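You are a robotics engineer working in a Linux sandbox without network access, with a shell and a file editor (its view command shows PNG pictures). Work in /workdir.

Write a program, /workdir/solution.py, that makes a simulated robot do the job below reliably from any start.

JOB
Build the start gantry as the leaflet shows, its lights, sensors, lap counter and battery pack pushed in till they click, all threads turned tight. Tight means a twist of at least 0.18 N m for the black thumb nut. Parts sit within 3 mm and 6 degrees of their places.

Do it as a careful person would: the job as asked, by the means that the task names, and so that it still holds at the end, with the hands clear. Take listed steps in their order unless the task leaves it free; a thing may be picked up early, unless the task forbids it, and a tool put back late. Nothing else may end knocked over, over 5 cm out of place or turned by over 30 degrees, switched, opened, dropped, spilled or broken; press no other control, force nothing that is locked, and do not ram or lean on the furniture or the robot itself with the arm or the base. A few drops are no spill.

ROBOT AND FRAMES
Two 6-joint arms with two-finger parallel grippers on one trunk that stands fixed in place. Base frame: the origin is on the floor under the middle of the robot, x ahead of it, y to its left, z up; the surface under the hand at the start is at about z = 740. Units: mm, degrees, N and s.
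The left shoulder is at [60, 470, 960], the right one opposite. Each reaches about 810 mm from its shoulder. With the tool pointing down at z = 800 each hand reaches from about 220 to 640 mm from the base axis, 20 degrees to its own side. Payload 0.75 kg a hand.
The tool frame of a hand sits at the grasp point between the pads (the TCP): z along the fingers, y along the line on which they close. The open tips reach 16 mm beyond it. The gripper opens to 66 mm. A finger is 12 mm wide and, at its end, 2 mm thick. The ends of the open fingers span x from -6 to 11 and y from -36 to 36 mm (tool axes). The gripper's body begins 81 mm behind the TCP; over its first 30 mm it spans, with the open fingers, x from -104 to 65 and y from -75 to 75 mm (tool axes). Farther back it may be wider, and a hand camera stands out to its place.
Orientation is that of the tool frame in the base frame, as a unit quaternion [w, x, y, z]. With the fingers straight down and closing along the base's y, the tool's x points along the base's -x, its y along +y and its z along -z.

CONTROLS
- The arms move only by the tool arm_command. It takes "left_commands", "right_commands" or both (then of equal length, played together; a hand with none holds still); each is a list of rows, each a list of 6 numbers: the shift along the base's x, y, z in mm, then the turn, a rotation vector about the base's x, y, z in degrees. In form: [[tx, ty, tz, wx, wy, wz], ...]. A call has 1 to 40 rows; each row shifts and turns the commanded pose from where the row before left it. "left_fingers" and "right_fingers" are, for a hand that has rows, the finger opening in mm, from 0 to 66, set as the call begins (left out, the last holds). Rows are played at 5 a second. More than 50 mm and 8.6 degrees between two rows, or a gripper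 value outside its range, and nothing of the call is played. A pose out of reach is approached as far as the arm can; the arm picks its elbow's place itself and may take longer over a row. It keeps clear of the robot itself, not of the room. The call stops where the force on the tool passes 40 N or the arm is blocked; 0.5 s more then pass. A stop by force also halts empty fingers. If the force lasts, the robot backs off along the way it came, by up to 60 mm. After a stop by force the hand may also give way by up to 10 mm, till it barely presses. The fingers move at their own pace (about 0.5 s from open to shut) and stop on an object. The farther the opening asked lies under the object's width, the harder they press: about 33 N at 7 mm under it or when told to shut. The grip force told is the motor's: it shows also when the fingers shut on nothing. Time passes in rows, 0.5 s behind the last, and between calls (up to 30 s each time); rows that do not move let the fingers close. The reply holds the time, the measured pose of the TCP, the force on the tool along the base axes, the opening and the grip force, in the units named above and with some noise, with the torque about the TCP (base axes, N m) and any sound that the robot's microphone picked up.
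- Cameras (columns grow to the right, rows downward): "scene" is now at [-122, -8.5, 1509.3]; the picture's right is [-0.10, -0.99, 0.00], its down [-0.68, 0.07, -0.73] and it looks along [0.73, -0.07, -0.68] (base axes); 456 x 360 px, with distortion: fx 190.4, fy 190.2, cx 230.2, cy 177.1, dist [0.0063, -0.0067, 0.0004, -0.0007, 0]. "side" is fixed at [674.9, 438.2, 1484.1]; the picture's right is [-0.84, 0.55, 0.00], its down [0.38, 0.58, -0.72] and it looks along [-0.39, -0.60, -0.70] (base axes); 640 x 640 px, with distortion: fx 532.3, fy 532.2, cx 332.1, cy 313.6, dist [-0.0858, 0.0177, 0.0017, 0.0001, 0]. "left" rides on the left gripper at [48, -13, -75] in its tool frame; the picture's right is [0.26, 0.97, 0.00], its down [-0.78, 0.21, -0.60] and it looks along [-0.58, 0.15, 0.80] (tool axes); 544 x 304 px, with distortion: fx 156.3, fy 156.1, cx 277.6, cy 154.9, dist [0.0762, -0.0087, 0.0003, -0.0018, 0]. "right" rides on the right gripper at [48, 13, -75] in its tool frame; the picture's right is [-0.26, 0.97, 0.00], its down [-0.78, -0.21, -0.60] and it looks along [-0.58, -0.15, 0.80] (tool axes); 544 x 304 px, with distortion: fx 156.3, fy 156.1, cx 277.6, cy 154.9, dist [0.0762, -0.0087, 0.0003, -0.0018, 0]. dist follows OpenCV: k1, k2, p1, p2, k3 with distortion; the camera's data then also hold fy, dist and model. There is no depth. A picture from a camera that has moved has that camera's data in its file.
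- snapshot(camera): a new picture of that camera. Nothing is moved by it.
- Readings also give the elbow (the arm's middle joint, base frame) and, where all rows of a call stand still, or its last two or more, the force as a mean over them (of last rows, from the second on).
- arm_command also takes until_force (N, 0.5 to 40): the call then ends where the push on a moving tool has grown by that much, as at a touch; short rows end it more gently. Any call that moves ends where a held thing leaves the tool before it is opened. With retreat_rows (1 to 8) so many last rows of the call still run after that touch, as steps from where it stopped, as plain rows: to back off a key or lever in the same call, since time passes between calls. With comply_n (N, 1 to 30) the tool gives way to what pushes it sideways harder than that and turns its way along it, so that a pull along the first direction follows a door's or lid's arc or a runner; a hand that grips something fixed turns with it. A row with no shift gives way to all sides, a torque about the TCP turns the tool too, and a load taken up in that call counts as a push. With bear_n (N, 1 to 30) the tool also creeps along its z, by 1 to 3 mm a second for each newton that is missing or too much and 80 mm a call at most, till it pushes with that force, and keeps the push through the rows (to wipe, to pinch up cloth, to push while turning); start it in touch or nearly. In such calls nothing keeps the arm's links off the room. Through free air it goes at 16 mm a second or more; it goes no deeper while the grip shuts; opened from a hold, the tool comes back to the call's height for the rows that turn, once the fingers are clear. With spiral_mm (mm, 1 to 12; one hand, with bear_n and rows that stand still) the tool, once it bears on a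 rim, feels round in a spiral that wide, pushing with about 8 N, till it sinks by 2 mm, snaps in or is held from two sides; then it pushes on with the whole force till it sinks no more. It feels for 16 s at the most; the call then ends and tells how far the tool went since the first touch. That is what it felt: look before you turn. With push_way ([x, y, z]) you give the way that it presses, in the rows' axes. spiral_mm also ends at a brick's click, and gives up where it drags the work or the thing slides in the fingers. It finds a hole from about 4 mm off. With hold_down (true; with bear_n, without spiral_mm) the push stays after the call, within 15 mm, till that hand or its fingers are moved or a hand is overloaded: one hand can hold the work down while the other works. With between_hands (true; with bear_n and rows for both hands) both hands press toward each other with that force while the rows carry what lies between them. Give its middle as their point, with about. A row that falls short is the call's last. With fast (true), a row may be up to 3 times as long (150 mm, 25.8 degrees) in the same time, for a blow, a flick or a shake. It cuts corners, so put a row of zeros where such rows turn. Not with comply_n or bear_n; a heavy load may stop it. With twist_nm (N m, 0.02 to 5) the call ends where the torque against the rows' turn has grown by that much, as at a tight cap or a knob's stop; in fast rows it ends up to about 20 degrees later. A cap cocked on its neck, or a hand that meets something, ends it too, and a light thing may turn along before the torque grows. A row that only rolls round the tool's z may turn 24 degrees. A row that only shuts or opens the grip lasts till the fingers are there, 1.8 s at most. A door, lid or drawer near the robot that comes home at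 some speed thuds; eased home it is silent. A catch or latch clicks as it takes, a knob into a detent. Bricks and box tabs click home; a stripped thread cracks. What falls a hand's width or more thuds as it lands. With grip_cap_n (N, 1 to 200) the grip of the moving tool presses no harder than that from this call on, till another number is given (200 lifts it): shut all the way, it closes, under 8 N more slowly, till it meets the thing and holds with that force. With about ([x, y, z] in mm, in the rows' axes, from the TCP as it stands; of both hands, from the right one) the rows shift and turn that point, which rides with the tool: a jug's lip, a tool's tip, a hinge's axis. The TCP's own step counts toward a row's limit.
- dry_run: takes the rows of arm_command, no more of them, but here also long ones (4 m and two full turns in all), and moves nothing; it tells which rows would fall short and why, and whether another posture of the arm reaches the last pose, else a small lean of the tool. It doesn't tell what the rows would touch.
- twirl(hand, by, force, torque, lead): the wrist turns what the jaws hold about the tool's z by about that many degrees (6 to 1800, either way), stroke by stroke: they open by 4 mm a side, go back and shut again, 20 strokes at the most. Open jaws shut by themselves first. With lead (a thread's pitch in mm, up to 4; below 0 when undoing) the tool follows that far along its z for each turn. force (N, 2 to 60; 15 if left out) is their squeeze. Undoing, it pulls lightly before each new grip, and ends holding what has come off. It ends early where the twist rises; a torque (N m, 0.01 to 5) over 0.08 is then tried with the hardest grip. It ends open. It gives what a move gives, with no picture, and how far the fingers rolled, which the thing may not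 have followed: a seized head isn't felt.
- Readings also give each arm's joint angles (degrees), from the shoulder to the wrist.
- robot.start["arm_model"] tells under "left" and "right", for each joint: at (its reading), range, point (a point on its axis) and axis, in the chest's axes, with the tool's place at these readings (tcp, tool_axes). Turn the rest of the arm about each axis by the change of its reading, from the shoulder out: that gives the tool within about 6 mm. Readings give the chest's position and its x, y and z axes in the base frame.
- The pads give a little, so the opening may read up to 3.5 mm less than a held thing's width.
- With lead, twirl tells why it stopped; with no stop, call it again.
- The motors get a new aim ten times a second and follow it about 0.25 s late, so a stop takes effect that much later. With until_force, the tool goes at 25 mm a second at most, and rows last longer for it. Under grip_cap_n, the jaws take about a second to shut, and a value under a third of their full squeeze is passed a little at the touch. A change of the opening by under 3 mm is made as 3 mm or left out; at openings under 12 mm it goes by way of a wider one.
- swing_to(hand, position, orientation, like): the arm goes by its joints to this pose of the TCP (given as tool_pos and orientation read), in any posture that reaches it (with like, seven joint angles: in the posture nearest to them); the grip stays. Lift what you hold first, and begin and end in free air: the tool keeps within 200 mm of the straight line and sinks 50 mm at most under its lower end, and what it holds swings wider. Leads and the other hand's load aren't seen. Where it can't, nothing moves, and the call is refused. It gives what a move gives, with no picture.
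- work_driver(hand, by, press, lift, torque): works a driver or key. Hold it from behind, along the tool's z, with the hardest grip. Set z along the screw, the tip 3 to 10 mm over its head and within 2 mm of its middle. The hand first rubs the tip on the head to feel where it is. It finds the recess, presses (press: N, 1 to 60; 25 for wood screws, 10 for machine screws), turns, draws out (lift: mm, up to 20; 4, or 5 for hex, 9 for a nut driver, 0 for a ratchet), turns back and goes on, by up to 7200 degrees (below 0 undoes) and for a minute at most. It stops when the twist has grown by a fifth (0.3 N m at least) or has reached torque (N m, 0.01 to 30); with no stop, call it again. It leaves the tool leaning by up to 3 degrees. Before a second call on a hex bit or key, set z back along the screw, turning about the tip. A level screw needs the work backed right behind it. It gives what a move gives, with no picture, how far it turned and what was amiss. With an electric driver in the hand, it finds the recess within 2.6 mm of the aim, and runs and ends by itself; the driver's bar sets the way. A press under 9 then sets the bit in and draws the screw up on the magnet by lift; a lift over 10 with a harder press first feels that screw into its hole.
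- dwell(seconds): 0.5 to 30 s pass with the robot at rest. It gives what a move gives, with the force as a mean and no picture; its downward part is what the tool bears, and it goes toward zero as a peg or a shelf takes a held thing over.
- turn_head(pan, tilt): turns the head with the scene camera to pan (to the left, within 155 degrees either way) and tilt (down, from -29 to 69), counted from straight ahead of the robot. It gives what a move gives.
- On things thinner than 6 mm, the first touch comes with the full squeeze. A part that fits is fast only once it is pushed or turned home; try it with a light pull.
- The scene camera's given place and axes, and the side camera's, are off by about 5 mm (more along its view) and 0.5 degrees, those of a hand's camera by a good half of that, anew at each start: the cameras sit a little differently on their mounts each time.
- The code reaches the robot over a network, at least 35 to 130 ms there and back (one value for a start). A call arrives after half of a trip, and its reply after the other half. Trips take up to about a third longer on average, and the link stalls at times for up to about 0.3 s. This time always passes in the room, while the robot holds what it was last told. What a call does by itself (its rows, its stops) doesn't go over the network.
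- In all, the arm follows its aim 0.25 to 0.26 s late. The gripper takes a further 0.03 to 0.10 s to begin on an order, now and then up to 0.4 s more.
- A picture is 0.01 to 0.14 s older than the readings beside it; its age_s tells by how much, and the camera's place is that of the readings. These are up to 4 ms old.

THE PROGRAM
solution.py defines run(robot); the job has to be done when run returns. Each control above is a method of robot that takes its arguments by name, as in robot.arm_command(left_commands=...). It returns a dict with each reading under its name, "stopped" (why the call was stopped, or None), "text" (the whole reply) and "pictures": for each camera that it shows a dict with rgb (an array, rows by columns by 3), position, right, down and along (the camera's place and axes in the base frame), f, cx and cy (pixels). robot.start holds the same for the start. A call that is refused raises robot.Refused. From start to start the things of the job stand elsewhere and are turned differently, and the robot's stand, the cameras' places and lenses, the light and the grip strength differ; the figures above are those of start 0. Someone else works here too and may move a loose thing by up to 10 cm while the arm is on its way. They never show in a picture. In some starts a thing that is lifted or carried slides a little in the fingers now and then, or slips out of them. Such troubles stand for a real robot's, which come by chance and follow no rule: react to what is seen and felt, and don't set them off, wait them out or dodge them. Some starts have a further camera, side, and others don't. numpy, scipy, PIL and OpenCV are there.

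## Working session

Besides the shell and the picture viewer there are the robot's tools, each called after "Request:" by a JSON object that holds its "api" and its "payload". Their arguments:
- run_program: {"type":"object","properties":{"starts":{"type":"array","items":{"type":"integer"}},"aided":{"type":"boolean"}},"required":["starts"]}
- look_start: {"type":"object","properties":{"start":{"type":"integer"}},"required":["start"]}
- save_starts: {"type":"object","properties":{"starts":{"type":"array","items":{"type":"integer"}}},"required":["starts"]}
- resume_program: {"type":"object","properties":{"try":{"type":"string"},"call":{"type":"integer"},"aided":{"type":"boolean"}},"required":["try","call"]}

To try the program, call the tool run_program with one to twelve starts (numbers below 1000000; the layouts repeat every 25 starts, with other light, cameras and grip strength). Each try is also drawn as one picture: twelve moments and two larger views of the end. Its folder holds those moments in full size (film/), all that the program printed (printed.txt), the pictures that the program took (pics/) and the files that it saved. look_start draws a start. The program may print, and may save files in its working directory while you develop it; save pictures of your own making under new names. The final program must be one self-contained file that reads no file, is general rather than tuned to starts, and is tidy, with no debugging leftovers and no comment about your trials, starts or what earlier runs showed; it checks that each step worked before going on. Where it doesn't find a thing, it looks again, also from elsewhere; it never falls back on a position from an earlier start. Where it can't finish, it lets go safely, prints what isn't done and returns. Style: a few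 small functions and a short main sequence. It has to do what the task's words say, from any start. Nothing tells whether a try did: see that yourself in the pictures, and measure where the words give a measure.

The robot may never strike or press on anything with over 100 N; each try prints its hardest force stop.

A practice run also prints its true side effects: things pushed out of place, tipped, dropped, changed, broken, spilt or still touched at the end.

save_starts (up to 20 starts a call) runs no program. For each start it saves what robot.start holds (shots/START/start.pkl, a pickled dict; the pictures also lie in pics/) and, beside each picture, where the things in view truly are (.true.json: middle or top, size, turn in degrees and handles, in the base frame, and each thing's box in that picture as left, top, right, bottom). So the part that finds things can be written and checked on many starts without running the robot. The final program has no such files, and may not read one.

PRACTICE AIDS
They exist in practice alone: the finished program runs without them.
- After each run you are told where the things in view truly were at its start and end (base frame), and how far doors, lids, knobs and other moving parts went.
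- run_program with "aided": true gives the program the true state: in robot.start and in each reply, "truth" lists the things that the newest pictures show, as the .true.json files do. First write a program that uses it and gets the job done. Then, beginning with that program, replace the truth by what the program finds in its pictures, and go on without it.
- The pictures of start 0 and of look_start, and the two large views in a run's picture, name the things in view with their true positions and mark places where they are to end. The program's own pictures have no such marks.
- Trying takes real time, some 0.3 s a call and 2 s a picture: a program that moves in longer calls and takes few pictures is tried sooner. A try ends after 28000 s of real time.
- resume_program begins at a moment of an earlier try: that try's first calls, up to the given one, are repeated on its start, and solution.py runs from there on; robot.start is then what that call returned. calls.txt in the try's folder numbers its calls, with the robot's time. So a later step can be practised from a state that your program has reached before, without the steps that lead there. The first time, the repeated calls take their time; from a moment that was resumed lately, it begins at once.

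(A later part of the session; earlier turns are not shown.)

```bash
cd /workdir/dev; cat src/d_*.py src/e_*.py
```

```text
# ---------------------------------------------------------------- pictures and fitting

GAMMA = 1.35


def greenness(rgb):
    return np.log(np.maximum(rgb, 1)) @ [-0.75, 1, -0.25]


class View:
    """A picture with its lens and the pose of its camera."""

    def __init__(self, picture, camera=None):
        self.rgb = np.asarray(picture['rgb'], np.float32)
        self.focal = np.array([picture['f'], picture.get('fy', picture['f'])])
        self.centre = np.array([picture['cx'], picture['cy']])
        self.lens = np.array(picture.get('dist', np.zeros(5)), float)
        axes = np.column_stack([picture['right'], picture['down'], picture['along']])
        self.camera = pose(picture['position'], Rotation.from_matrix(axes).as_matrix()) if camera is None else camera
        self.size = np.array(self.rgb.shape[1::-1])

    def pixels(self, points):
        """Pixels of points given in the camera's frame."""
        depth = np.maximum(points[..., 2], 1e-3)
        x, y = points[..., 0] / depth, points[..., 1] / depth
        k1, k2, p1, p2, k3 = self.lens
        r2 = np.minimum(x * x + y * y, 5.0)
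        gain = 1 + r2 * (k1 + r2 * (k2 + r2 * k3))
        bent = [x * gain + 2 * p1 * x * y + p2 * (r2 + 2 * np.minimum(x * x, 5)),
                y * gain + 2 * p2 * x * y + p1 * (r2 + 2 * np.minimum(y * y, 5))]
        return np.where(points[..., 2:] > 1, np.stack(bent, -1) * self.focal + self.centre, -1e4)

    def project(self, points):
        return self.pixels(apply(inv(self.camera), points))

    def rays(self, pixels):
        """Unit rays through pixels, in the camera's frame."""
        goal = (np.asarray(pixels, float) - self.centre) / self.focal
        flat = goal.copy()
        for _ in range(8):
            ahead = np.concatenate([flat, np.ones_like(flat[..., :1])], -1)
            flat += 0.85 * (goal - (self.pixels(10 * ahead) - self.centre) / self.focal)
        return unit(np.concatenate([flat, np.ones_like(flat[..., :1])], -1))

    def inside(self, pixels, margin=2):
        return ((pixels >= margin) & (pixels <= self.size - 1 - margin)).all(-1)

    def sample(self, pixels, image=None):
        grid = pixels.astype(np.float32)
        return cv2.remap(self.rgb if image is None else image, grid[..., 0], grid[..., 1], cv2.INTER_CUBIC,
                         borderMode=cv2.BORDER_REPLICATE)

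    def balance(self, table, usual=None):
        """Take out the colour cast, so that the points `table` have the table's colour, and class the pixels.

        `usual` is how the table looks to this camera; where that is not known yet, the greenest points tell it.
        """
        pixels = self.project(table)
        seen = self.sample(pixels[self.inside(pixels)][None])[0]
        seen = seen[seen[:, 1] > 60]
        tone = np.percentile(greenness(seen), 85) if usual is None else greenness(usual)
        seen = seen[np.abs(greenness(seen) - tone) < 0.1]
        self.table = np.median(seen, 0) if len(seen) > 30 or usual is None else usual
        self.rgb *= (PALETTE[CODE['table']] / self.table).astype(np.float32)
        hue, saturation, brightness = cv2.split(cv2.cvtColor(cv2.GaussianBlur(self.rgb, (0, 0), 0.6), cv2.COLOR_RGB2HSV))

        def within(values, low, high, softness):
            return np.clip(np.minimum(values - low, high - values) / softness + 0.5, 0, 1)

        pale, richness = within(saturation, -1, 0.135, 0.04), saturation * np.maximum(brightness / 170, 1)
        self.likeness = np.array([200 * np.maximum(within(wrap(hue - middle), -width, width, 6), pale)
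                                  * within(richness if rich[1] > 1 else saturation, *rich, 0.08)
                                  * within(brightness, *bright, 24) - 100
                                  for _, middle, width, rich, bright in COLOURS.values()], np.int8)
        self.likeness[CODE['mirror']] = np.maximum(np.minimum(self.likeness[CODE['table']], 0), self.likeness[CODE['steel']]) // 3
        self.likeness[CODE['coal']] = np.minimum(self.likeness[CODE['coal']], 200 * within(saturation * brightness, -9, 14, 5) - 100)
        backdrop = self.likeness[[CODE['table'], CODE['wood']]].max(0).clip(0) * (brightness > 60)
        self.likeness[CODE['red']:] = np.maximum(self.likeness[CODE['red']:], -25 - 0.75 * backdrop)
        self.explain([])

    def explain(self, things):
        """Rate each pixel for each colour from -100 to 100; with 0 where known things hide it or account for it."""
        self.evidence = self.likeness.copy()
        for shape, T in things:
            masks = {}
            for solid in shape.solids:
                pixels = self.pixels(apply(T, solid.points))
                if (pixels > -1e4).all():
                    mask = masks.setdefault(solid.colour, np.zeros(self.rgb.shape[:2], np.uint8))
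                    cv2.fillConvexPoly(mask, cv2.convexHull(pixels.round().astype(np.int32)), 1)
            for colour, mask in masks.items():
                mask = cv2.dilate(mask, np.ones((3, 3), np.uint8))
                if colour == CODE['plate']:
                    mask &= self.likeness[colour] > -50
                for image in self.evidence[:CODE['red']] if colour < CODE['red'] else self.evidence[colour:colour + 1]:
                    image[(mask > 0) & (image > 0)] = 0
                if colour == CODE['hand']:
                    self.evidence[:, mask > 0] = 0


def seen_by(view, things):
    """The things as they look to the camera, with their poses in its frame."""
    def looks(shape, T):
        return next((lying for side, lying in LYING_POSTS if shape is POST and T[2, :3] @ side > 0.71), shape)

    return [(looks(shape, T), inv(view.camera) @ T) for shape, T in things]


def match(shape, poses, views, stride=1, screens=()):
    """For each pose: the evidence for the shape's colours where it would appear, and how much of it was seen.

    What lies behind the things `screens` is left out.
    """
    score, seen = np.zeros((2, len(poses)))
    for view in views:
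        T = (inv(view.camera) @ poses).astype(np.float32)
        points = apply(T, np.float32(shape.dots[::stride]))
        facing = -np.einsum('nmk,nmk->nm', np.float32(shape.normals[::stride]) @ T[:, :3, :3].swapaxes(1, 2), points)
        n, m = np.nonzero(facing > 0)
        points = points[n, m]
        pixels = view.pixels(points)
        areas = stride * shape.dot_area * view.focal[0] ** 2 * facing[n, m] / np.linalg.norm(points, axis=1) ** 3
        u, v = np.clip(pixels + 0.5, 0, view.size - 1).astype(int).T
        colours = shape.colours[stride * m]
        if shape is POST:
            colours[(colours == CODE['mirror']) & ((poses[n, 2, :3] * shape.normals[stride * m]).sum(1) > 0.71)] = CODE['steel']
        values = 0.01 * view.evidence[colours, v, u] * view.inside(pixels, 0)
        if screens:
            values *= cast(seen_by(view, screens), unit(points))[0] > np.linalg.norm(points, axis=1) - 3
        score += np.bincount(n, areas * values, len(poses))
        seen += np.bincount(n, areas * np.abs(values), len(poses))
    return score, seen


def climb(shape, poses, views, spread, rounds=9, brood=24):
    """Improve each pose by random steps about the shape's middle, of shrinking size. Returns the best first."""
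    centre, rng = pose(shape.middle), np.random.default_rng(0)
    poses = poses @ centre
    for size in np.geomspace(1, 0.15, rounds):
        steps = rng.normal(size=(len(poses), brood, 6)) * size * np.asarray(spread)
        steps[:, 0] = 0
        trials = nudged(np.repeat(poses, brood, 0), steps.reshape(-1, 6))
        scores = match(shape, trials @ inv(centre), views)[0].reshape(-1, brood)
        poses = trials.reshape(-1, brood, 4, 4)[np.arange(len(poses)), scores.argmax(1)]
    return poses[np.argsort(-scores.max(1))] @ inv(centre)


def cast(things, rays):
    """For camera rays and (shape, pose in the camera's frame) pairs: depth, thing, solid and colour hit first."""
    depth = np.full(len(rays), np.inf)
    hit = np.tile([-1, -1, CODE['table']], (len(rays), 1))
    for i, (shape, T) in enumerate(things):
        origin, local = inv(T)[:3, 3], rays @ T[:3, :3]

        def passing(body, among):
            offset = body.middle - origin
            return among[offset @ offset - (local[among] @ offset) ** 2 < body.radius ** 2]

        near = passing(shape, np.arange(len(rays)))
        for j, solid in enumerate(shape.solids if len(near) else []):
            index = passing(solid, near)
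            t = solid.entry(origin, local[index])
            nearer = t < depth[index]
            depth[index[nearer]], hit[index[nearer]] = t[nearer], (i, j, solid.colour)
    return depth, hit[:, 0], hit[:, 1], hit[:, 2]


def outline(view, things, which, spacing):
    """Visible points on the colour edges of things[which]: model points, pixels, normals and pairs of colours."""
    shape, T = things[which]
    a, b, n, m = shape.edges.transpose(1, 0, 2)
    sight = inv(T)[:3, 3] - a
    front, other = (n * sight).sum(1) > 0, (m * sight).sum(1) > 0
    sharp = ((n * m).sum(1) < 0.6) | (n == m).all(1)
    shown = (front != other) | (front & sharp)
    a, b, owner = a[shown], b[shown], shape.owner[shown]
    ends = apply(T, a), apply(T, b)
    length = np.linalg.norm(unit(ends[0]) - unit(ends[1]), axis=1) * view.focal[0]
    marks = np.arange(spacing / 2, length.sum(), spacing)
    i = np.searchsorted(np.cumsum(length), marks)
    points = b[i] + (a - b)[i] * ((np.cumsum(length)[i] - marks) / length[i])[:, None]
    seen = apply(T, points)
    pixels = view.pixels(seen)
    normals = unit(view.pixels(apply(T, points + 0.05 * unit(b - a)[i])) - pixels) @ [[0, 1], [-1, 0]]
    good = view.inside(pixels, 3)
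    points, seen, pixels, normals, owner = points[good], seen[good], pixels[good], normals[good], owner[i][good]
    sides = [cast(things, view.rays(pixels + s * normals)) for s in (-1.0, 1.0)]
    own = [(thing == which) & (solid == owner) for _, thing, solid, _ in sides]
    hidden = [~o & (s[0] < np.linalg.norm(seen, axis=1) - 3) & ((s[1] != which) | (s[3] == CODE['hand']))
              for o, s in zip(own, sides)]
    colours = PALETTE[np.column_stack([side[3] for side in sides])]
    good = (own[0] != own[1]) & ~hidden[0] & ~hidden[1] & (np.linalg.norm(colours[:, 1] - colours[:, 0], axis=1) > 40)
    return points[good], pixels[good], normals[good], colours[good]


def tint(rgb):
    return rgb / np.maximum(rgb.sum(-1, keepdims=True), 90)


def find_edges(view, pixels, normals, colours, reach):
    """Along each normal, the three places most like the step between the colours, and how like it they are."""
    s = np.arange(-reach - 1.0, reach + 1.01, 0.5)
    lines = pixels[:, None] + s[:, None] * normals[:, None]
    aside = 0.7 * normals[:, None, ::-1] * [1, -1]
    profile = (view.sample(lines - aside) + view.sample(lines) + view.sample(lines + aside)) / 3
    mean = np.maximum(profile.mean(1, keepdims=True), 25)
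    profile = mean * (np.maximum(profile, 0) / mean) ** GAMMA / GAMMA
    steps, change = np.diff(colours, axis=1), profile[:, 2:] - profile[:, :-2]
    tones, shift = np.diff(tint(colours), axis=1), tint(profile[:, 2:]) - tint(profile[:, :-2])
    contrast = np.linalg.norm(tones, axis=2)
    tinted = (unit(shift) * unit(tones)).sum(2) * np.minimum(np.linalg.norm(shift, axis=2) / (0.15 * contrast + 1e-9), 1)
    likeness = np.maximum((unit(change) * unit(steps)).sum(2), tinted * (contrast > 0.13))
    rise = np.linalg.norm(change, axis=2) * likeness
    strength = np.minimum(rise / (0.2 * np.linalg.norm(steps, axis=2)), 1 + rise / 300) * np.maximum(likeness, 0) ** 3
    before, here, after = rise[:, :-2], rise[:, 1:-1], rise[:, 2:]
    strength = np.where((here >= before) & (here > after) & (here > 5), strength[:, 1:-1], 0)
    places = s[2:-2] + 0.25 * (before - after) / np.minimum(before - 2 * here + after, -1e-6)
    best = np.argsort(-strength, axis=1)[:, :3]
    return np.take_along_axis(places, best, 1), np.take_along_axis(strength, best, 1)


def fit_edges(views, arrange, fitted, spread, reaches=(6, 3, 2), spacing=2.5, noise=0.7):
    """Find the parameters x (prior: 0 +- spread) for which the things' edges lie on the pictures' edges.

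    arrange(x) gives, for each view, (shape, pose in the camera's frame) pairs; `fitted` says which are traced.
    Returns x, its covariance, and for each traced thing the number of edge points and the share that agree.
    """
    spread = np.asarray(spread, float)
    x, information = np.zeros(len(spread)), np.diag(spread ** -2.0)
    counts = np.zeros((len(fitted), 2))
    for reach in reaches:
        scenes, data = arrange(x), []
        for v, view in enumerate(views):
            for k, which in enumerate(fitted):
                points, pixels, normals, colours = outline(view, scenes[v], which, spacing)
                if len(points):
                    data.append((v, k, points, pixels, normals, *find_edges(view, pixels, normals, colours, reach)))
        if not data:
            break

        def offsets(x):
            scenes = arrange(x)
            return np.concatenate([((views[v].pixels(apply(scenes[v][fitted[k]][1], points)) - pixels) * normals).sum(1)
                                   for v, k, points, pixels, normals, *_ in data])

        places, strengths = (np.vstack([d[i] for d in data]) for i in (5, 6))
        start, origin = x.copy(), offsets(x)
        J = np.column_stack([(offsets(x + 0.01 * s * e) - origin) / (0.01 * s) for s, e in zip(spread, np.eye(len(x)))])
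        for width in np.r_[np.geomspace(reach, 0.7, 8), 0.7, 0.7]:
            misses = places - (origin + J @ (x - start))[:, None]
            weights = strengths / (1 + (misses / width) ** 2) ** 2
            best = np.arange(len(misses)), weights.argmax(1)
            miss, weight = misses[best], weights[best] / noise ** 2
            information = J.T @ (J * weight[:, None]) + np.diag(spread ** -2.0)
            x = x + np.linalg.solve(information, J.T @ (weight * miss) - x / spread ** 2)
        agree = (np.abs(miss) < 0.9) & (strengths[best] > 0.25)
        owner = np.concatenate([np.full(len(d[2]), d[1]) for d in data])
        counts = np.array([[(owner == k).sum(), agree[owner == k].sum() / max((owner == k).sum(), 1)]
                           for k in range(len(fitted))])
    return x, np.linalg.inv(information), counts


# ---------------------------------------------------------------- kinematics
# These functions take and give stacks of joint angles and poses.

SIDES = dict(left=-1.0, right=1.0)
UPPER_ARM, FOREARM, HAND_LENGTH = np.array([59.6, 0, 300]), 300.0, 199.75
LOWEST, HIGHEST = np.array([[-150, -95, 28, -166, 16, -166], [150, 64, 168, 166, 119, 166]])


def shoulder(side):
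    return np.array([60, -470 * side, 960])


def chain(side, q):
    """The tool's poses, and a point on and the direction of each joint's axis."""
    frames, axes = [np.eye(3)], []
    for angles, axis in zip(np.atleast_2d(q).T, (side * Z, Y, Y, side * Z, Y, side * Z)):
        frames.append(frames[-1] @ rot(np.outer(angles, axis)))
        axes.append(frames[-1] @ axis)
    elbow = shoulder(side) + frames[2] @ UPPER_ARM
    wrist, root = elbow + FOREARM * frames[3] @ Z, shoulder(side) + 0 * elbow
    tool = pose(wrist + HAND_LENGTH * frames[6] @ Z, frames[6])
    return tool, np.stack([root, root, elbow, wrist, wrist, wrist], 1), np.stack(axes, 1)


def unchain(side, T):
    """Joint angles for the tool's poses; NaN where they are out of reach."""
    x, y, z = (T[:, :3, 3] - HAND_LENGTH * T[:, :3, 2] - shoulder(side)).T
    upper, crook = np.linalg.norm(UPPER_ARM), np.arctan2(UPPER_ARM[0], UPPER_ARM[2])
    cosine = (x * x + y * y + z * z - upper ** 2 - FOREARM ** 2) / (2 * upper * FOREARM)
    bend = np.arccos(np.clip(cosine, -1, 1))
    lift = np.arctan2(np.hypot(x, y), z) - np.arctan2(FOREARM * np.sin(bend), upper + FOREARM * np.cos(bend))
    waist = np.arctan2(y, x)
    M = (rot(np.outer(np.degrees(waist), Z)) @ rot(np.outer(np.degrees(lift + bend), Y))).transpose(0, 2, 1) @ T[:, :3, :3]
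    q = np.column_stack([side * waist, lift - crook, bend + crook, side * np.arctan2(M[:, 1, 2], M[:, 0, 2]),
                         np.arccos(np.clip(M[:, 2, 2], -1, 1)), side * np.arctan2(M[:, 2, 1], -M[:, 2, 0])])
    return np.where(cosine[:, None] < 1, np.degrees(q), np.nan)


def jacobian(side, q, point):
    """The shift of a point that rides with the tool, and the tool's turn, for a degree of each joint."""
    _, origins, axes = chain(side, q)
    return np.vstack([np.radians(np.cross(axes[0], point - origins[0])).T, axes[0].T])


def gravity(side, q):
    """The moment of the arm's own weight on each joint, in N m."""
    tool, origins, axes = chain(side, q)
    links = [((origins[:, 0] + origins[:, 2]) / 2, 2), ((origins[:, 2] + origins[:, 3]) / 2, 3),
             (tool[:, :3] @ [-10, 0, -130, 1], 6)]
    return sum((axes * np.cross(middle[:, None] - origins, -0.0078 * Z)).sum(2) * (np.arange(6) < borne_by)
               for middle, borne_by in links)


# ---------------------------------------------------------------- the arms

MOUNTS = dict(left=pose([48.2, -12.7, -74.6], rot([-31.13, -23.98, 72.42])),
              right=pose([48.2, 12.7, -74.6], rot([-25.67, -33.36, 100.78])))
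DROOP = np.array([0.3, 0.157, 0.118, 1.0, 0.44, 1.0])  # degrees that a joint sinks under its command for each N m
PLAY = np.array([0.1, 0.18, 0.2, 0.05, 0.07, 0.05])    # degrees that a command leads before the joint's friction yields
GRIND = np.array([0, 0.08, 0.05, 0, 0.17, 0])          # and more of them for each N m
GIVE = np.array([0.7, 0.28, 0.2, 1.2, 0.4, 4.0])       # degrees that a joint gives way for each N m of a push


class Flaws:
    """How an arm differs from its readings: joint zeros, sag, the place of its foot and its camera's seat."""

    SPREAD = np.r_[1.2, 0.7, 0.7, 3, 3, 3, 0.01, 0.1, 0.15, 0.7, 0.7, 0.7, 14, 12, 4, 2, 2, 4, 0.3, 0.3, 0.3]

    def __init__(self, name, values=np.zeros(21)):
        self.side, self.values = SIDES[name], values
        self.zeros, self.sag, self.foot = values[:6], values[6:12], values[12:15]
        self.mount = MOUNTS[name] @ pose(values[15:18], rot(values[18:]))

    def tools(self, q):
        return pose(self.foot) @ chain(self.side, q + self.zeros + self.sag * gravity(self.side, q))[0]

    def joints(self, tools):
        q = unchain(self.side, pose(-self.foot) @ tools.reshape(-1, 4, 4)) - self.zeros
        return q - self.sag * gravity(self.side, np.nan_to_num(q))


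class Arm:
    """One arm.

    `aim` is its commanded pose where that is known, `grip` the pose of the held part in the tool's frame, and `table`
    the colour that the table has in its camera.
    """

    def __init__(self, world, name):
        self.world, self.robot, self.name, self.side = world, world.robot, name, SIDES[name]
        self.flaws, self.aim, self.held, self.grip = Flaws(name), None, None, None
        self.way, self.trim, self.trims, self.clicked, self.table = 0, 0, 0, False, None
        self.read(self.robot.start)

    def read(self, reply):
        """Take in a reply; the tool's pose refines the coarsely rounded joint angles."""
        q = np.delete(np.array(reply[self.name + '_joint angles'], float), 2)
        turn = Rotation.from_quat(np.roll(reply[self.name + '_orientation'], -1)).as_matrix()
        told, weights = pose(reply[self.name + '_tool_pos'], turn), np.repeat([0.4, 0.7], 3)
        J = jacobian(self.side, q, told[:3, 3]) * weights[:, None]
        self.q = q + np.linalg.solve(J.T @ J + np.eye(6), J.T @ (weights * difference(told, chain(self.side, q)[0][0])))
        self.width, self.force = reply[self.name + '_grip_width'], np.array(reply[self.name + '_force'])
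        self.moment = np.array(reply[self.name + '_moment'])
        self.clicked |= bool(re.search('heard.*(snap|click)', reply['text']))
        if self.held and self.width < 12:
            part, self.held, self.aim = self.held, None, None
            part.T = self.tool @ self.grip
            raise Lost(part)
        return reply

    @property
    def tool(self):
        return self.flaws.tools(self.q[None])[0]

    def command(self, rows, **options):
        try:
            reply = self.robot.arm_command(**{self.name + '_commands': np.asarray(rows).tolist()}, **options)
        except self.robot.Refused as refusal:
            raise Trouble(str(refusal)) from refusal
        if self.read(reply)['stopped'] or 'out of reach' in reply['text']:
            self.aim = None
            raise Stopped(reply['stopped'] or f'the {self.name} arm falls short')

    def fingers(self, opening, rows=3):
        if self.aim is None:
            self.relax()
        self.command(np.zeros((rows, 6)), **{self.name + '_fingers': float(np.clip(opening, 0, 66))})

    def eased(self, q, way=0):
        """The commands that bring the joints to q as they move that way, or let them hang there at rest."""
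        moments = gravity(self.side, q)
        return q - DROOP * moments + way * (PLAY + GRIND * np.abs(moments)) + self.trim

    def relax(self):
        """Stop pushing and hang where the arm is. This makes the commanded pose known, too."""
        aim, self.aim = chain(self.side, self.eased(self.q))[0][0], chain(self.side, self.q)[0][0]
        turn = np.roll(Rotation.from_matrix(aim[:3, :3]).as_quat(), 1)
        with suppress(self.robot.Refused):
            reply = self.robot.swing_to(hand=self.name, position=aim[:3, 3].tolist(), orientation=turn.tolist(),
                                        like=np.insert(self.q, 2, 0).tolist())
            if not self.read(reply)['stopped']:
                self.aim = aim
        if self.aim is not aim: NOTE('** relax failed')

    def play(self, commands, **options):
        """Send joint commands as rows, split where they are too long, and see that the arm keeps up."""
        if self.aim is None:
            self.relax()
        aims = [self.aim]
        for goal in chain(self.side, commands)[0]:
            step = difference(goal, aims[-1])
            parts = int(max(np.linalg.norm(step[:3]) / 45, np.linalg.norm(step[3:]) / 8.4)) + 1
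            aims += list(nudged(aims[-1], np.outer(np.arange(1, parts + 1) / parts, step)))
        for first in range(0, len(aims) - 1, 40):
            batch = np.array(aims[first:first + 41])
            self.command(difference(batch[1:], batch[:-1]), **options)
            self.aim = batch[-1]
            lag = difference(chain(self.side, self.eased(self.q))[0][0], self.aim)
            if np.linalg.norm(lag * [1, 1, 1, 4, 4, 4]) > 36 + 2.5 * max(self.force[2], 0):
                self.aim = None
                raise Stopped(f'the {self.name} arm is held back')

    def follow(self, path, **options):
        """Move through joint angles, each joint's command leading by its play."""
        steps = np.diff(np.vstack([self.q, path]), axis=0)
        commands = self.eased(path, np.where(np.abs(steps) > 0.02, np.sign(steps), 0))
        self.play(np.vstack([commands, commands[-1]]), **options)

    def between(self, start, goal, pace=1.0):
        """Joint angles from start to goal in steps that fit into rows, slowing down at the end."""
        tools = chain(self.side, np.linspace(start, goal, 21))[0]
        steps = difference(tools[1:], tools[:-1]).reshape(-1, 2, 3)
        count = int(20 * (np.linalg.norm(steps, axis=2) / [32, 6]).max() / pace) + 1
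        shares = np.r_[np.arange(1, count), count - 0.3, count] / count
        return start + np.outer(shares, goal - start)
```

```bash
cd /workdir/dev; cat src/f_*.py src/g_*.py
```

```text
# ---------------------------------------------------------------- the workplace and the room in it

class Trouble(Exception):
    """Something did not go as planned."""


class Stopped(Trouble):
    """A move ended early."""


class Lost(Trouble):
    """A thing is not where it was thought to be."""

    def __init__(self, thing, state='is not where it was'):
        super().__init__(f'the {thing.sort.name if thing.sort else "base"} {state}')
        thing.lost, thing.losses = True, thing.losses + 1


class Thing:
    """A shape at a pose, None while unknown. A part has a sort too, and a seat on the base once it is put there."""

    def __init__(self, shape, sort=None):
        self.shape, self.sort, self.T, self.seat = shape, sort, None, None
        self.quality, self.lost, self.losses = 0, False, 0

    @property
    def middle(self):
        return apply(self.T, self.shape.middle)


class World:
    def __init__(self, robot):
        self.robot = robot
        self.arms = [Arm(self, name) for name in SIDES]
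        self.base, self.holder, self.leaflet = Thing(BASE), Thing(HOLDER), Thing(LEAFLET)
        self.parts = [Thing(sort.shape, sort=sort) for sort in SORTS for _ in range(sort.count)]
        self.room, self.bounds, self.failures = [], None, []

    def things(self, *skipped):
        """The shapes and poses of all that is known to be on the table."""
        skipped += tuple(arm.held for arm in self.arms)
        return [(thing.shape, thing.T) for thing in [self.base, self.holder, self.leaflet] + self.parts
                if thing.T is not None and thing not in skipped]

    def obstacles(self, *skipped):
        """The things and the room; while parts are missing, also all the space in which they may be."""
        missing = [part.sort for part in self.parts if part.T is None]
        return self.things(*skipped) + self.room + [(UNKNOWN, pose((TABLE + (106 if POSTS in missing else 45)) * Z))] * bool(missing)

    def move_base(self, T, place=np.zeros(3)):
        """Note where the base is, with all that is built on it: level on the table, and with this place as in T."""
        turn = rot(heading(T[:3, 0]) * Z)
        self.base.T = pose([*(apply(T, place) - turn @ place)[:2], TABLE], turn)
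        for part in self.parts:
            if part.seat is not None:
                part.T = self.base.T @ part.seat


def hand_balls():
    """Balls that fill the hand, with a margin: x, y, z, radius, and the share of the opening that is added to y."""
    balls = [(53, 0, -85, 24, 0), (30, 0, -92, 16, 0), (-4, 0, -120, 36, 0), (0, 0, -160, 48, 0), (0, 0, -200, 48, 0)]
    balls += [(x, y, -92, 19, 0) for x in (-9, 4) for y in np.linspace(-61, 61, 7)]
    for back in (1, 5, 10, 16, 23, 31, 40, 50, 61, 72):
        radius = min(0.8 + 0.19 * back, 11)
        balls += [(x, side * (min(1.4 + 0.4 * back, 27) - radius), TIPS[2] - back, radius + 0.05 * back, side / 2)
                  for x in np.linspace(radius - 2.2 - back / 3, 8.1 + 0.25 * back - radius, 3) for side in (-1, 1)]
    return np.array(balls + [(-50, 0, -128, 26, 0), (-78, 0, -122, 34, 0), (-92, 0, -114, 32, 0)])


HAND = hand_balls()
UNKNOWN = Shape(box((0, 1500), (-1500, 1500), (-500, 0), 'table'), dots=20)
TRUNK = Shape(box((-400, 182), (-700, 700), (700, 840), 'black'),
              *[lathe([(r, 800), (r, top)], 'black', 60, y) for y in (-470, 470) for r, top in [(100, 870), (65, 1000)]])


def hand_at(tools, openings):
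    """The middles of the hand's balls."""
    return apply(tools, HAND[:, :3]) + (np.reshape(openings, (-1, 1)) * HAND[:, 4])[..., None] * tools[:, None, :3, 1]


def pinch(gaps, margin):
    """The cost of leaving so little room: 0 with the margin, 1 at a touch and steeply more beyond."""
    return np.clip(1 - gaps / margin, 0, 1) ** 2 + 4 * np.maximum(-gaps, 0)


def crowding(balls, radii, things, margin):
    """For each set of balls, the cost of how near it comes to the things."""
    cost, reach = np.zeros(len(balls)), radii + margin
    low, high = (balls - reach[:, None]).min(1), (balls + reach[:, None]).max(1)
    for shape, T in things:
        corners = apply(T, shape.points)
        sets = np.flatnonzero(((high > corners.min(0)) & (low < corners.max(0))).all(1))
        n, m = np.nonzero(balls[sets, :, 2] - reach < corners[:, 2].max())
        local = apply(inv(T), balls[sets[n], m])
        near = (np.abs(local - shape.middle) < np.ptp(shape.points, axis=0) / 2 + reach[m, None]).all(1)
        if near.any():
            gaps = np.min([s.distance(local[near]) for s in shape.solids if not s.flat], 0) - radii[m[near]]
            least = np.full(len(balls), np.inf)
            np.minimum.at(least, sets[n[near]], gaps)
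            cost += pinch(least, margin)
    return cost


def strain(q):
    """The cost of joint angles near their limits; infinite beyond them."""
    room = np.nan_to_num(np.minimum(q - LOWEST, HIGHEST - q), nan=-1)
    return np.where(room.min(1) > 0, 2 * (np.clip(1 - room / [20, 15, 19, 20, 20, 15], 0, 1) ** 2).sum(1), np.inf)


def risk(arm, q, openings, things, margin, laden=False):
    """The cost of how near the arm (if laden, with its part) comes to the things and the robot itself at these angles."""
    tools = arm.flaws.tools(q)
    hand, joints = hand_at(tools, openings), chain(arm.side, q)[1] + arm.flaws.foot
    forearm = joints[:, 3:4] + np.linspace(0.1, 1, 9)[:, None] * (joints[:, 2:3] - joints[:, 3:4])
    folded = (np.linalg.norm(hand[:, -2:, None] - forearm[:, None, :3], axis=3) - HAND[-2:, 3:4]).min((1, 2)) - 24
    things = things + [(TRUNK, pose(arm.flaws.foot))]
    cost = crowding(np.hstack([hand, forearm]), np.r_[HAND[:, 3], [38] * 9], things, margin) + pinch(folded, 5)
    if laden:
        dots = arm.held.shape.dots[::len(arm.held.shape.dots) // 80]
        cost += crowding(apply(tools @ arm.grip, dots), np.zeros(len(dots)), things, margin)
    return cost


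# ---------------------------------------------------------------- moving about

DOWN = np.diag([-1.0, 1, -1])
BLOCKED = 8.0  # a cost that is too high to take


def aimed(azimuth, lean, roll=0.0):
    """The tool pointing down, leaned so that it points toward the azimuth, and rolled."""
    return rot(np.multiply.outer(azimuth, Z)) @ rot(np.multiply.outer(lean, -Y)) @ DOWN @ rot(np.multiply.outer(roll, Z))


def ladder(arm, q):
    """Joint angles for the same tool pose, for higher ones nearer the shoulder, and for the arm drawn in."""
    tool = arm.flaws.tools(q[None])[0]
    inward = unit((shoulder(arm.side) - tool[:3, 3]) * [1, 1, 0])
    rungs = arm.flaws.joints(shifted(tool, np.array([45 * Z, 100 * Z + 15 * inward, 170 * Z + 50 * inward])))
    return [q, *rungs[np.isfinite(strain(rungs))], np.array([q[0], -18, 112, 0, 86, q[5]])]


def travel(arm, tool):
    """Take the tool to a pose by the shortest of several ways that keeps clear of everything."""
    goal, things = arm.flaws.joints(tool)[0], arm.world.obstacles()
    if np.isinf(strain(goal[None])[0]):
        raise Trouble('a place is out of reach')
    limit = 4 + risk(arm, np.array([arm.q, goal]), arm.width, things, 22, arm.held).max()

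    def toll(a, b):
        costs = risk(arm, arm.between(a, b, 0.7), arm.width, things, 22, arm.held)
        return 0.3 + 0.1 * len(costs) + costs.sum() + 1000 * (costs.max() > limit)

    stops, routes = ladder(arm, arm.q) + ladder(arm, goal)[::-1], [(0, [])]
    for j, stop in enumerate(stops[1:], 1):
        routes.append(min((cost + toll(stops[i], stop), route + [j]) for i, (cost, route) in enumerate(routes)))
    cost, route = routes[-1]
    if cost > 1000:
        arm.world.failures.append(tool)
        raise Trouble('there is no free way')
    arm.trim, arm.trims = 0, 0
    for j in route:
        arm.follow(arm.between(arm.q, stops[j], 0.6 if arm.held else 1.0))


def glide(arm, tool, stride=12.0):
    """Take the tool to a pose in a straight line."""
    step = difference(tool, arm.tool)
    count = int(max(np.linalg.norm(step[:3]) / stride, np.linalg.norm(step[3:]) / 4)) + 1
    path = arm.flaws.joints(nudged(arm.tool, np.outer(np.arange(1, count + 1) / count, step)))
    path = path[np.isfinite(path).all(1)]
    if len(path):
        arm.follow(np.clip(path, LOWEST - 3, HIGHEST + 3))


def park(arm):
    """Take the arm out of the other's way, unless it is there."""
    tool = pose([270, -470 * arm.side, 1000], aimed(0, 0))
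    if np.linalg.norm(difference(tool, arm.tool)) > 30:
        travel(arm, tool)


def take_turn(arm):
    for other in arm.world.arms:
        if other is not arm:
            park(other)


# ---------------------------------------------------------------- looking

def look(arm):
    """A picture from the hand's camera, with the fingers marked as hiding what lies behind them."""
    arm.read(arm.robot.dwell(seconds=0.5))
    view = View(arm.robot.snapshot(camera=arm.name)['pictures'][arm.name], arm.tool @ arm.flaws.mount)
    view.balance(grid(*np.linspace(*arm.world.bounds, 80).T[:2], TABLE).reshape(-1, 3), arm.table)
    arm.table = view.table if arm.table is None else arm.table
    view.fingers = [(FINGERS[s], inv(arm.flaws.mount) @ pose(s * (arm.width + 1) / 2 * Y)) for s in (-1, 1)]
    view.explain(view.fingers)
    return view


def viewpoint(arm, target, distance, elevation=70, earlier=()):
    """A tool pose that shows the target from about that far and high, but not from where earlier views saw it."""
    turns = aimed(*grid(np.arange(0, 360, 30), [0, 20, 40, 60], np.arange(-150, 181, 30)).reshape(-1, 3).T)
    tools = pose(target - turns @ apply(arm.flaws.mount, distance * unit([0, -0.15, 1])), turns)
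    q, lines = arm.flaws.joints(tools), unit((tools @ arm.flaws.mount)[:, :3, 3] - target)
    cost = strain(q) + np.nan_to_num(np.abs(q - arm.q)).max(1) / 120 + ((np.degrees(np.arcsin(lines[:, 2])) - elevation) / 20) ** 2
    for view in earlier:
        cost += 4 * np.exp((lines @ unit(view.camera[:3, 3] - target) - 1) / 0.12)
    best = np.argsort(cost)[:min(150, np.isfinite(cost).sum())]
    if not len(best):
        return np.inf, None
    hidden = cast([(shape, pose(-target - 20 * Z) @ T) for shape, T in arm.world.things()], lines[best])[0]
    cost = cost[best] + 3 * risk(arm, q[best], 66, arm.world.obstacles(), 20) + 3 * ((hidden > 25) & (hidden < distance))
    return cost.min(), tools[best[cost.argmin()]]


def look_at(world, target, distance, elevation=70, earlier=()):
    """A picture of the target by the free arm that is best placed for it, or None."""
    arms = [arm for arm in world.arms if not arm.held]
    choices = [viewpoint(arm, target, distance, elevation, earlier) for arm in arms]
    costs = [cost + np.linalg.norm(target - arm.tool[:3, 3]) / 400 for arm, (cost, _) in zip(arms, choices)]
    best = int(np.argmin(costs))
    if costs[best] > 2 * BLOCKED:
        return None
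    take_turn(arms[best])
    if arms[best].width < 60:
        arms[best].fingers(66, 1)
    travel(arms[best], choices[best][1])
    return look(arms[best])


def patch_sizes(mask):
    _, labels, stats, _ = cv2.connectedComponentsWithStats(cv2.morphologyEx(np.uint8(mask), cv2.MORPH_OPEN, np.ones((3, 3))))
    return stats[labels, cv2.CC_STAT_AREA] * (labels > 0)


def overview(world):
    """Find the table, the base, the holder and the leaflet roughly with the head's camera."""
    world.robot.turn_head(pan=-5, tilt=48)
    view = View(world.robot.snapshot(camera='scene')['pictures']['scene'])
    plane = grid(np.arange(150, 950, 5), np.arange(-850, 650, 5), TABLE)[:, :, 0]
    view.balance(plane[20:90:3, 80:230:3].reshape(-1, 3))
    pixels = view.project(plane)
    red, green, blue = cv2.split(view.sample(pixels))
    low, high = world.bounds = np.percentile(plane[patch_sizes((green > 1.17 * red) & (green > 1.1 * blue)) > 500], [0.2, 99.8], 0)
    on_table = ((plane >= low) & (plane <= high)).all(-1)
    poses = pose(plane[::3, ::3][on_table[::3, ::3]])
    for thing, shape in [(world.base, BLURRED_BASE), (world.holder, HOLDER)]:
        thing.T = climb(shape, poses[np.argsort(-match(shape, poses, [view])[0])[:3]], [view], [8, 8, 0, 0, 0, 2], 12)[0]
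    view.explain(seen_by(view, [(BASE, world.base.T)]))
    sizes = patch_sizes(on_table & (view.sample(pixels, np.float32(view.evidence[CODE['white']])) > 0))
    paper = plane[sizes > sizes.max() / 8]
    paper = paper[(paper[:, 0] > world.base.T[0, 3]) & (paper[:, 0] < plane[sizes == sizes.max()][:, 0].min() + 50)]
    world.leaflet.T = pose([np.percentile(paper[:, 0], 6), (paper[:, 1].min() + paper[:, 1].max()) / 2, TABLE]) @ EASEL
    walls = box((high[0], 1500), (-1500, 1500), (0, 2000), 'white'), box((-500, 1500), (-1500, low[1]), (0, 2000), 'white')
    world.room = [(Shape(solid, dots=20), pose()) for solid in [*walls, box((0, 1500), (-1500, 1500), (0, TABLE), 'table')]]


# ---------------------------------------------------------------- calibration

# place from the base's middle (y toward the arm's own side), azimuth, lean and roll
STATIONS = [((-60, 60, 155), 30, 15, 0), ((-40, 110, 145), -10, 25, -35), ((-70, 20, 140), 75, 20, 50),
            ((-90, 40, 155), 0, 55, 0), ((-20, 90, 140), 40, 5, -60), ((-50, 70, 140), 60, 30, 160)]


def sight_base(arm, view, doubt):
    """The camera's pose as the base in the picture gives it, and a matrix that weighs its errors; None if unclear."""
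    base, camera = arm.world.base.T, view.camera
    if doubt:
        values = arm.flaws.values + doubt * np.random.default_rng(0).normal(size=(250, 21)) * Flaws.SPREAD
        cameras = np.array([f.tools(arm.q[None])[0] @ f.mount for f in [Flaws(arm.name, v) for v in values]])
        poses = camera @ inv(cameras) @ base
        poses = poses[np.argsort(-match(BLURRED_BASE, poses, [view])[0])[:5]]
        camera = base @ inv(climb(BLURRED_BASE, poses, [view], [8, 8, 8, 2, 2, 3], 12, 20)[0]) @ camera
    x, covariance, counts = fit_edges([view], lambda x: [[(BASE, inv(nudged(camera, x)) @ base)] + view.fingers], [0],
                                      [8, 8, 8, 4, 4, 4], (6, 4, 2, 2), 3)
    if counts[0, 0] > 120 and counts[0, 1] > 0.65:
        return nudged(camera, x), np.linalg.cholesky(inv(covariance + np.diag(np.repeat([0.15, 0.04], 3) ** 2))).T


def fit_flaws(name, sightings):
    q, cameras, weights = map(np.array, zip(*sightings))

    def misfit(x):
        flaws = Flaws(name, x * Flaws.SPREAD)
        return np.r_[(weights @ difference(flaws.tools(q) @ flaws.mount, cameras)[..., None]).ravel(), x]

    return Flaws(name, least_squares(misfit, np.zeros(21), loss='soft_l1', f_scale=2).x * Flaws.SPREAD)


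def calibrate(arm):
    """Learn the arm's flaws from pictures of the base in several postures."""
    take_turn(arm)
    sightings = []
    for count, (place, azimuth, lean, roll) in enumerate(STATIONS * 2):
        if count >= len(STATIONS) == len(sightings):
            break
        place = arm.world.base.T[:3, 3] + np.multiply(place, [1, -arm.side, 1])
        places = place + np.outer(np.arange(0, 150, 15), unit((shoulder(arm.side) - place) * [1, 1, 0]))
        tools = pose(places, aimed(arm.side * azimuth, lean, arm.side * roll))
        q = arm.flaws.joints(tools)
        costs = strain(q) + risk(arm, np.nan_to_num(q), 66, arm.world.obstacles(), 25) + 0.2 * np.arange(len(q))
        if costs.min() < BLOCKED:
            travel(arm, tools[costs.argmin()])
            sighting = sight_base(arm, look(arm), [1, 0.5, 0.3, 0][min(len(sightings), 3)])
            if sighting:
                sightings.append((arm.q, *sighting))
                arm.flaws = fit_flaws(arm.name, sightings)
    if len(sightings) < 4:
        raise Trouble(f'the {arm.name} hand does not see the base well enough')


def survey(world, earlier):
    """Pictures of the whole table from the hands, from other sides than the earlier ones."""
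    low, high = world.bounds
    targets = grid(np.arange(max(low[0], 200) + 70, high[0] - 100, 150), np.linspace(high[1] - 100, low[1] + 120, 6), TABLE)
    targets = targets[:, :, 0].swapaxes(0, 1)
    targets[1::2] = targets[1::2, ::-1].copy()
    views = []
    for target in targets.reshape(-1, 3):
        behind, aside, _ = apply(inv(world.leaflet.T), target)
        if behind < 0 or abs(aside) > 210:
            views.append(look_at(world, target, 250, 70, earlier))
    return [view for view in views if view]
```

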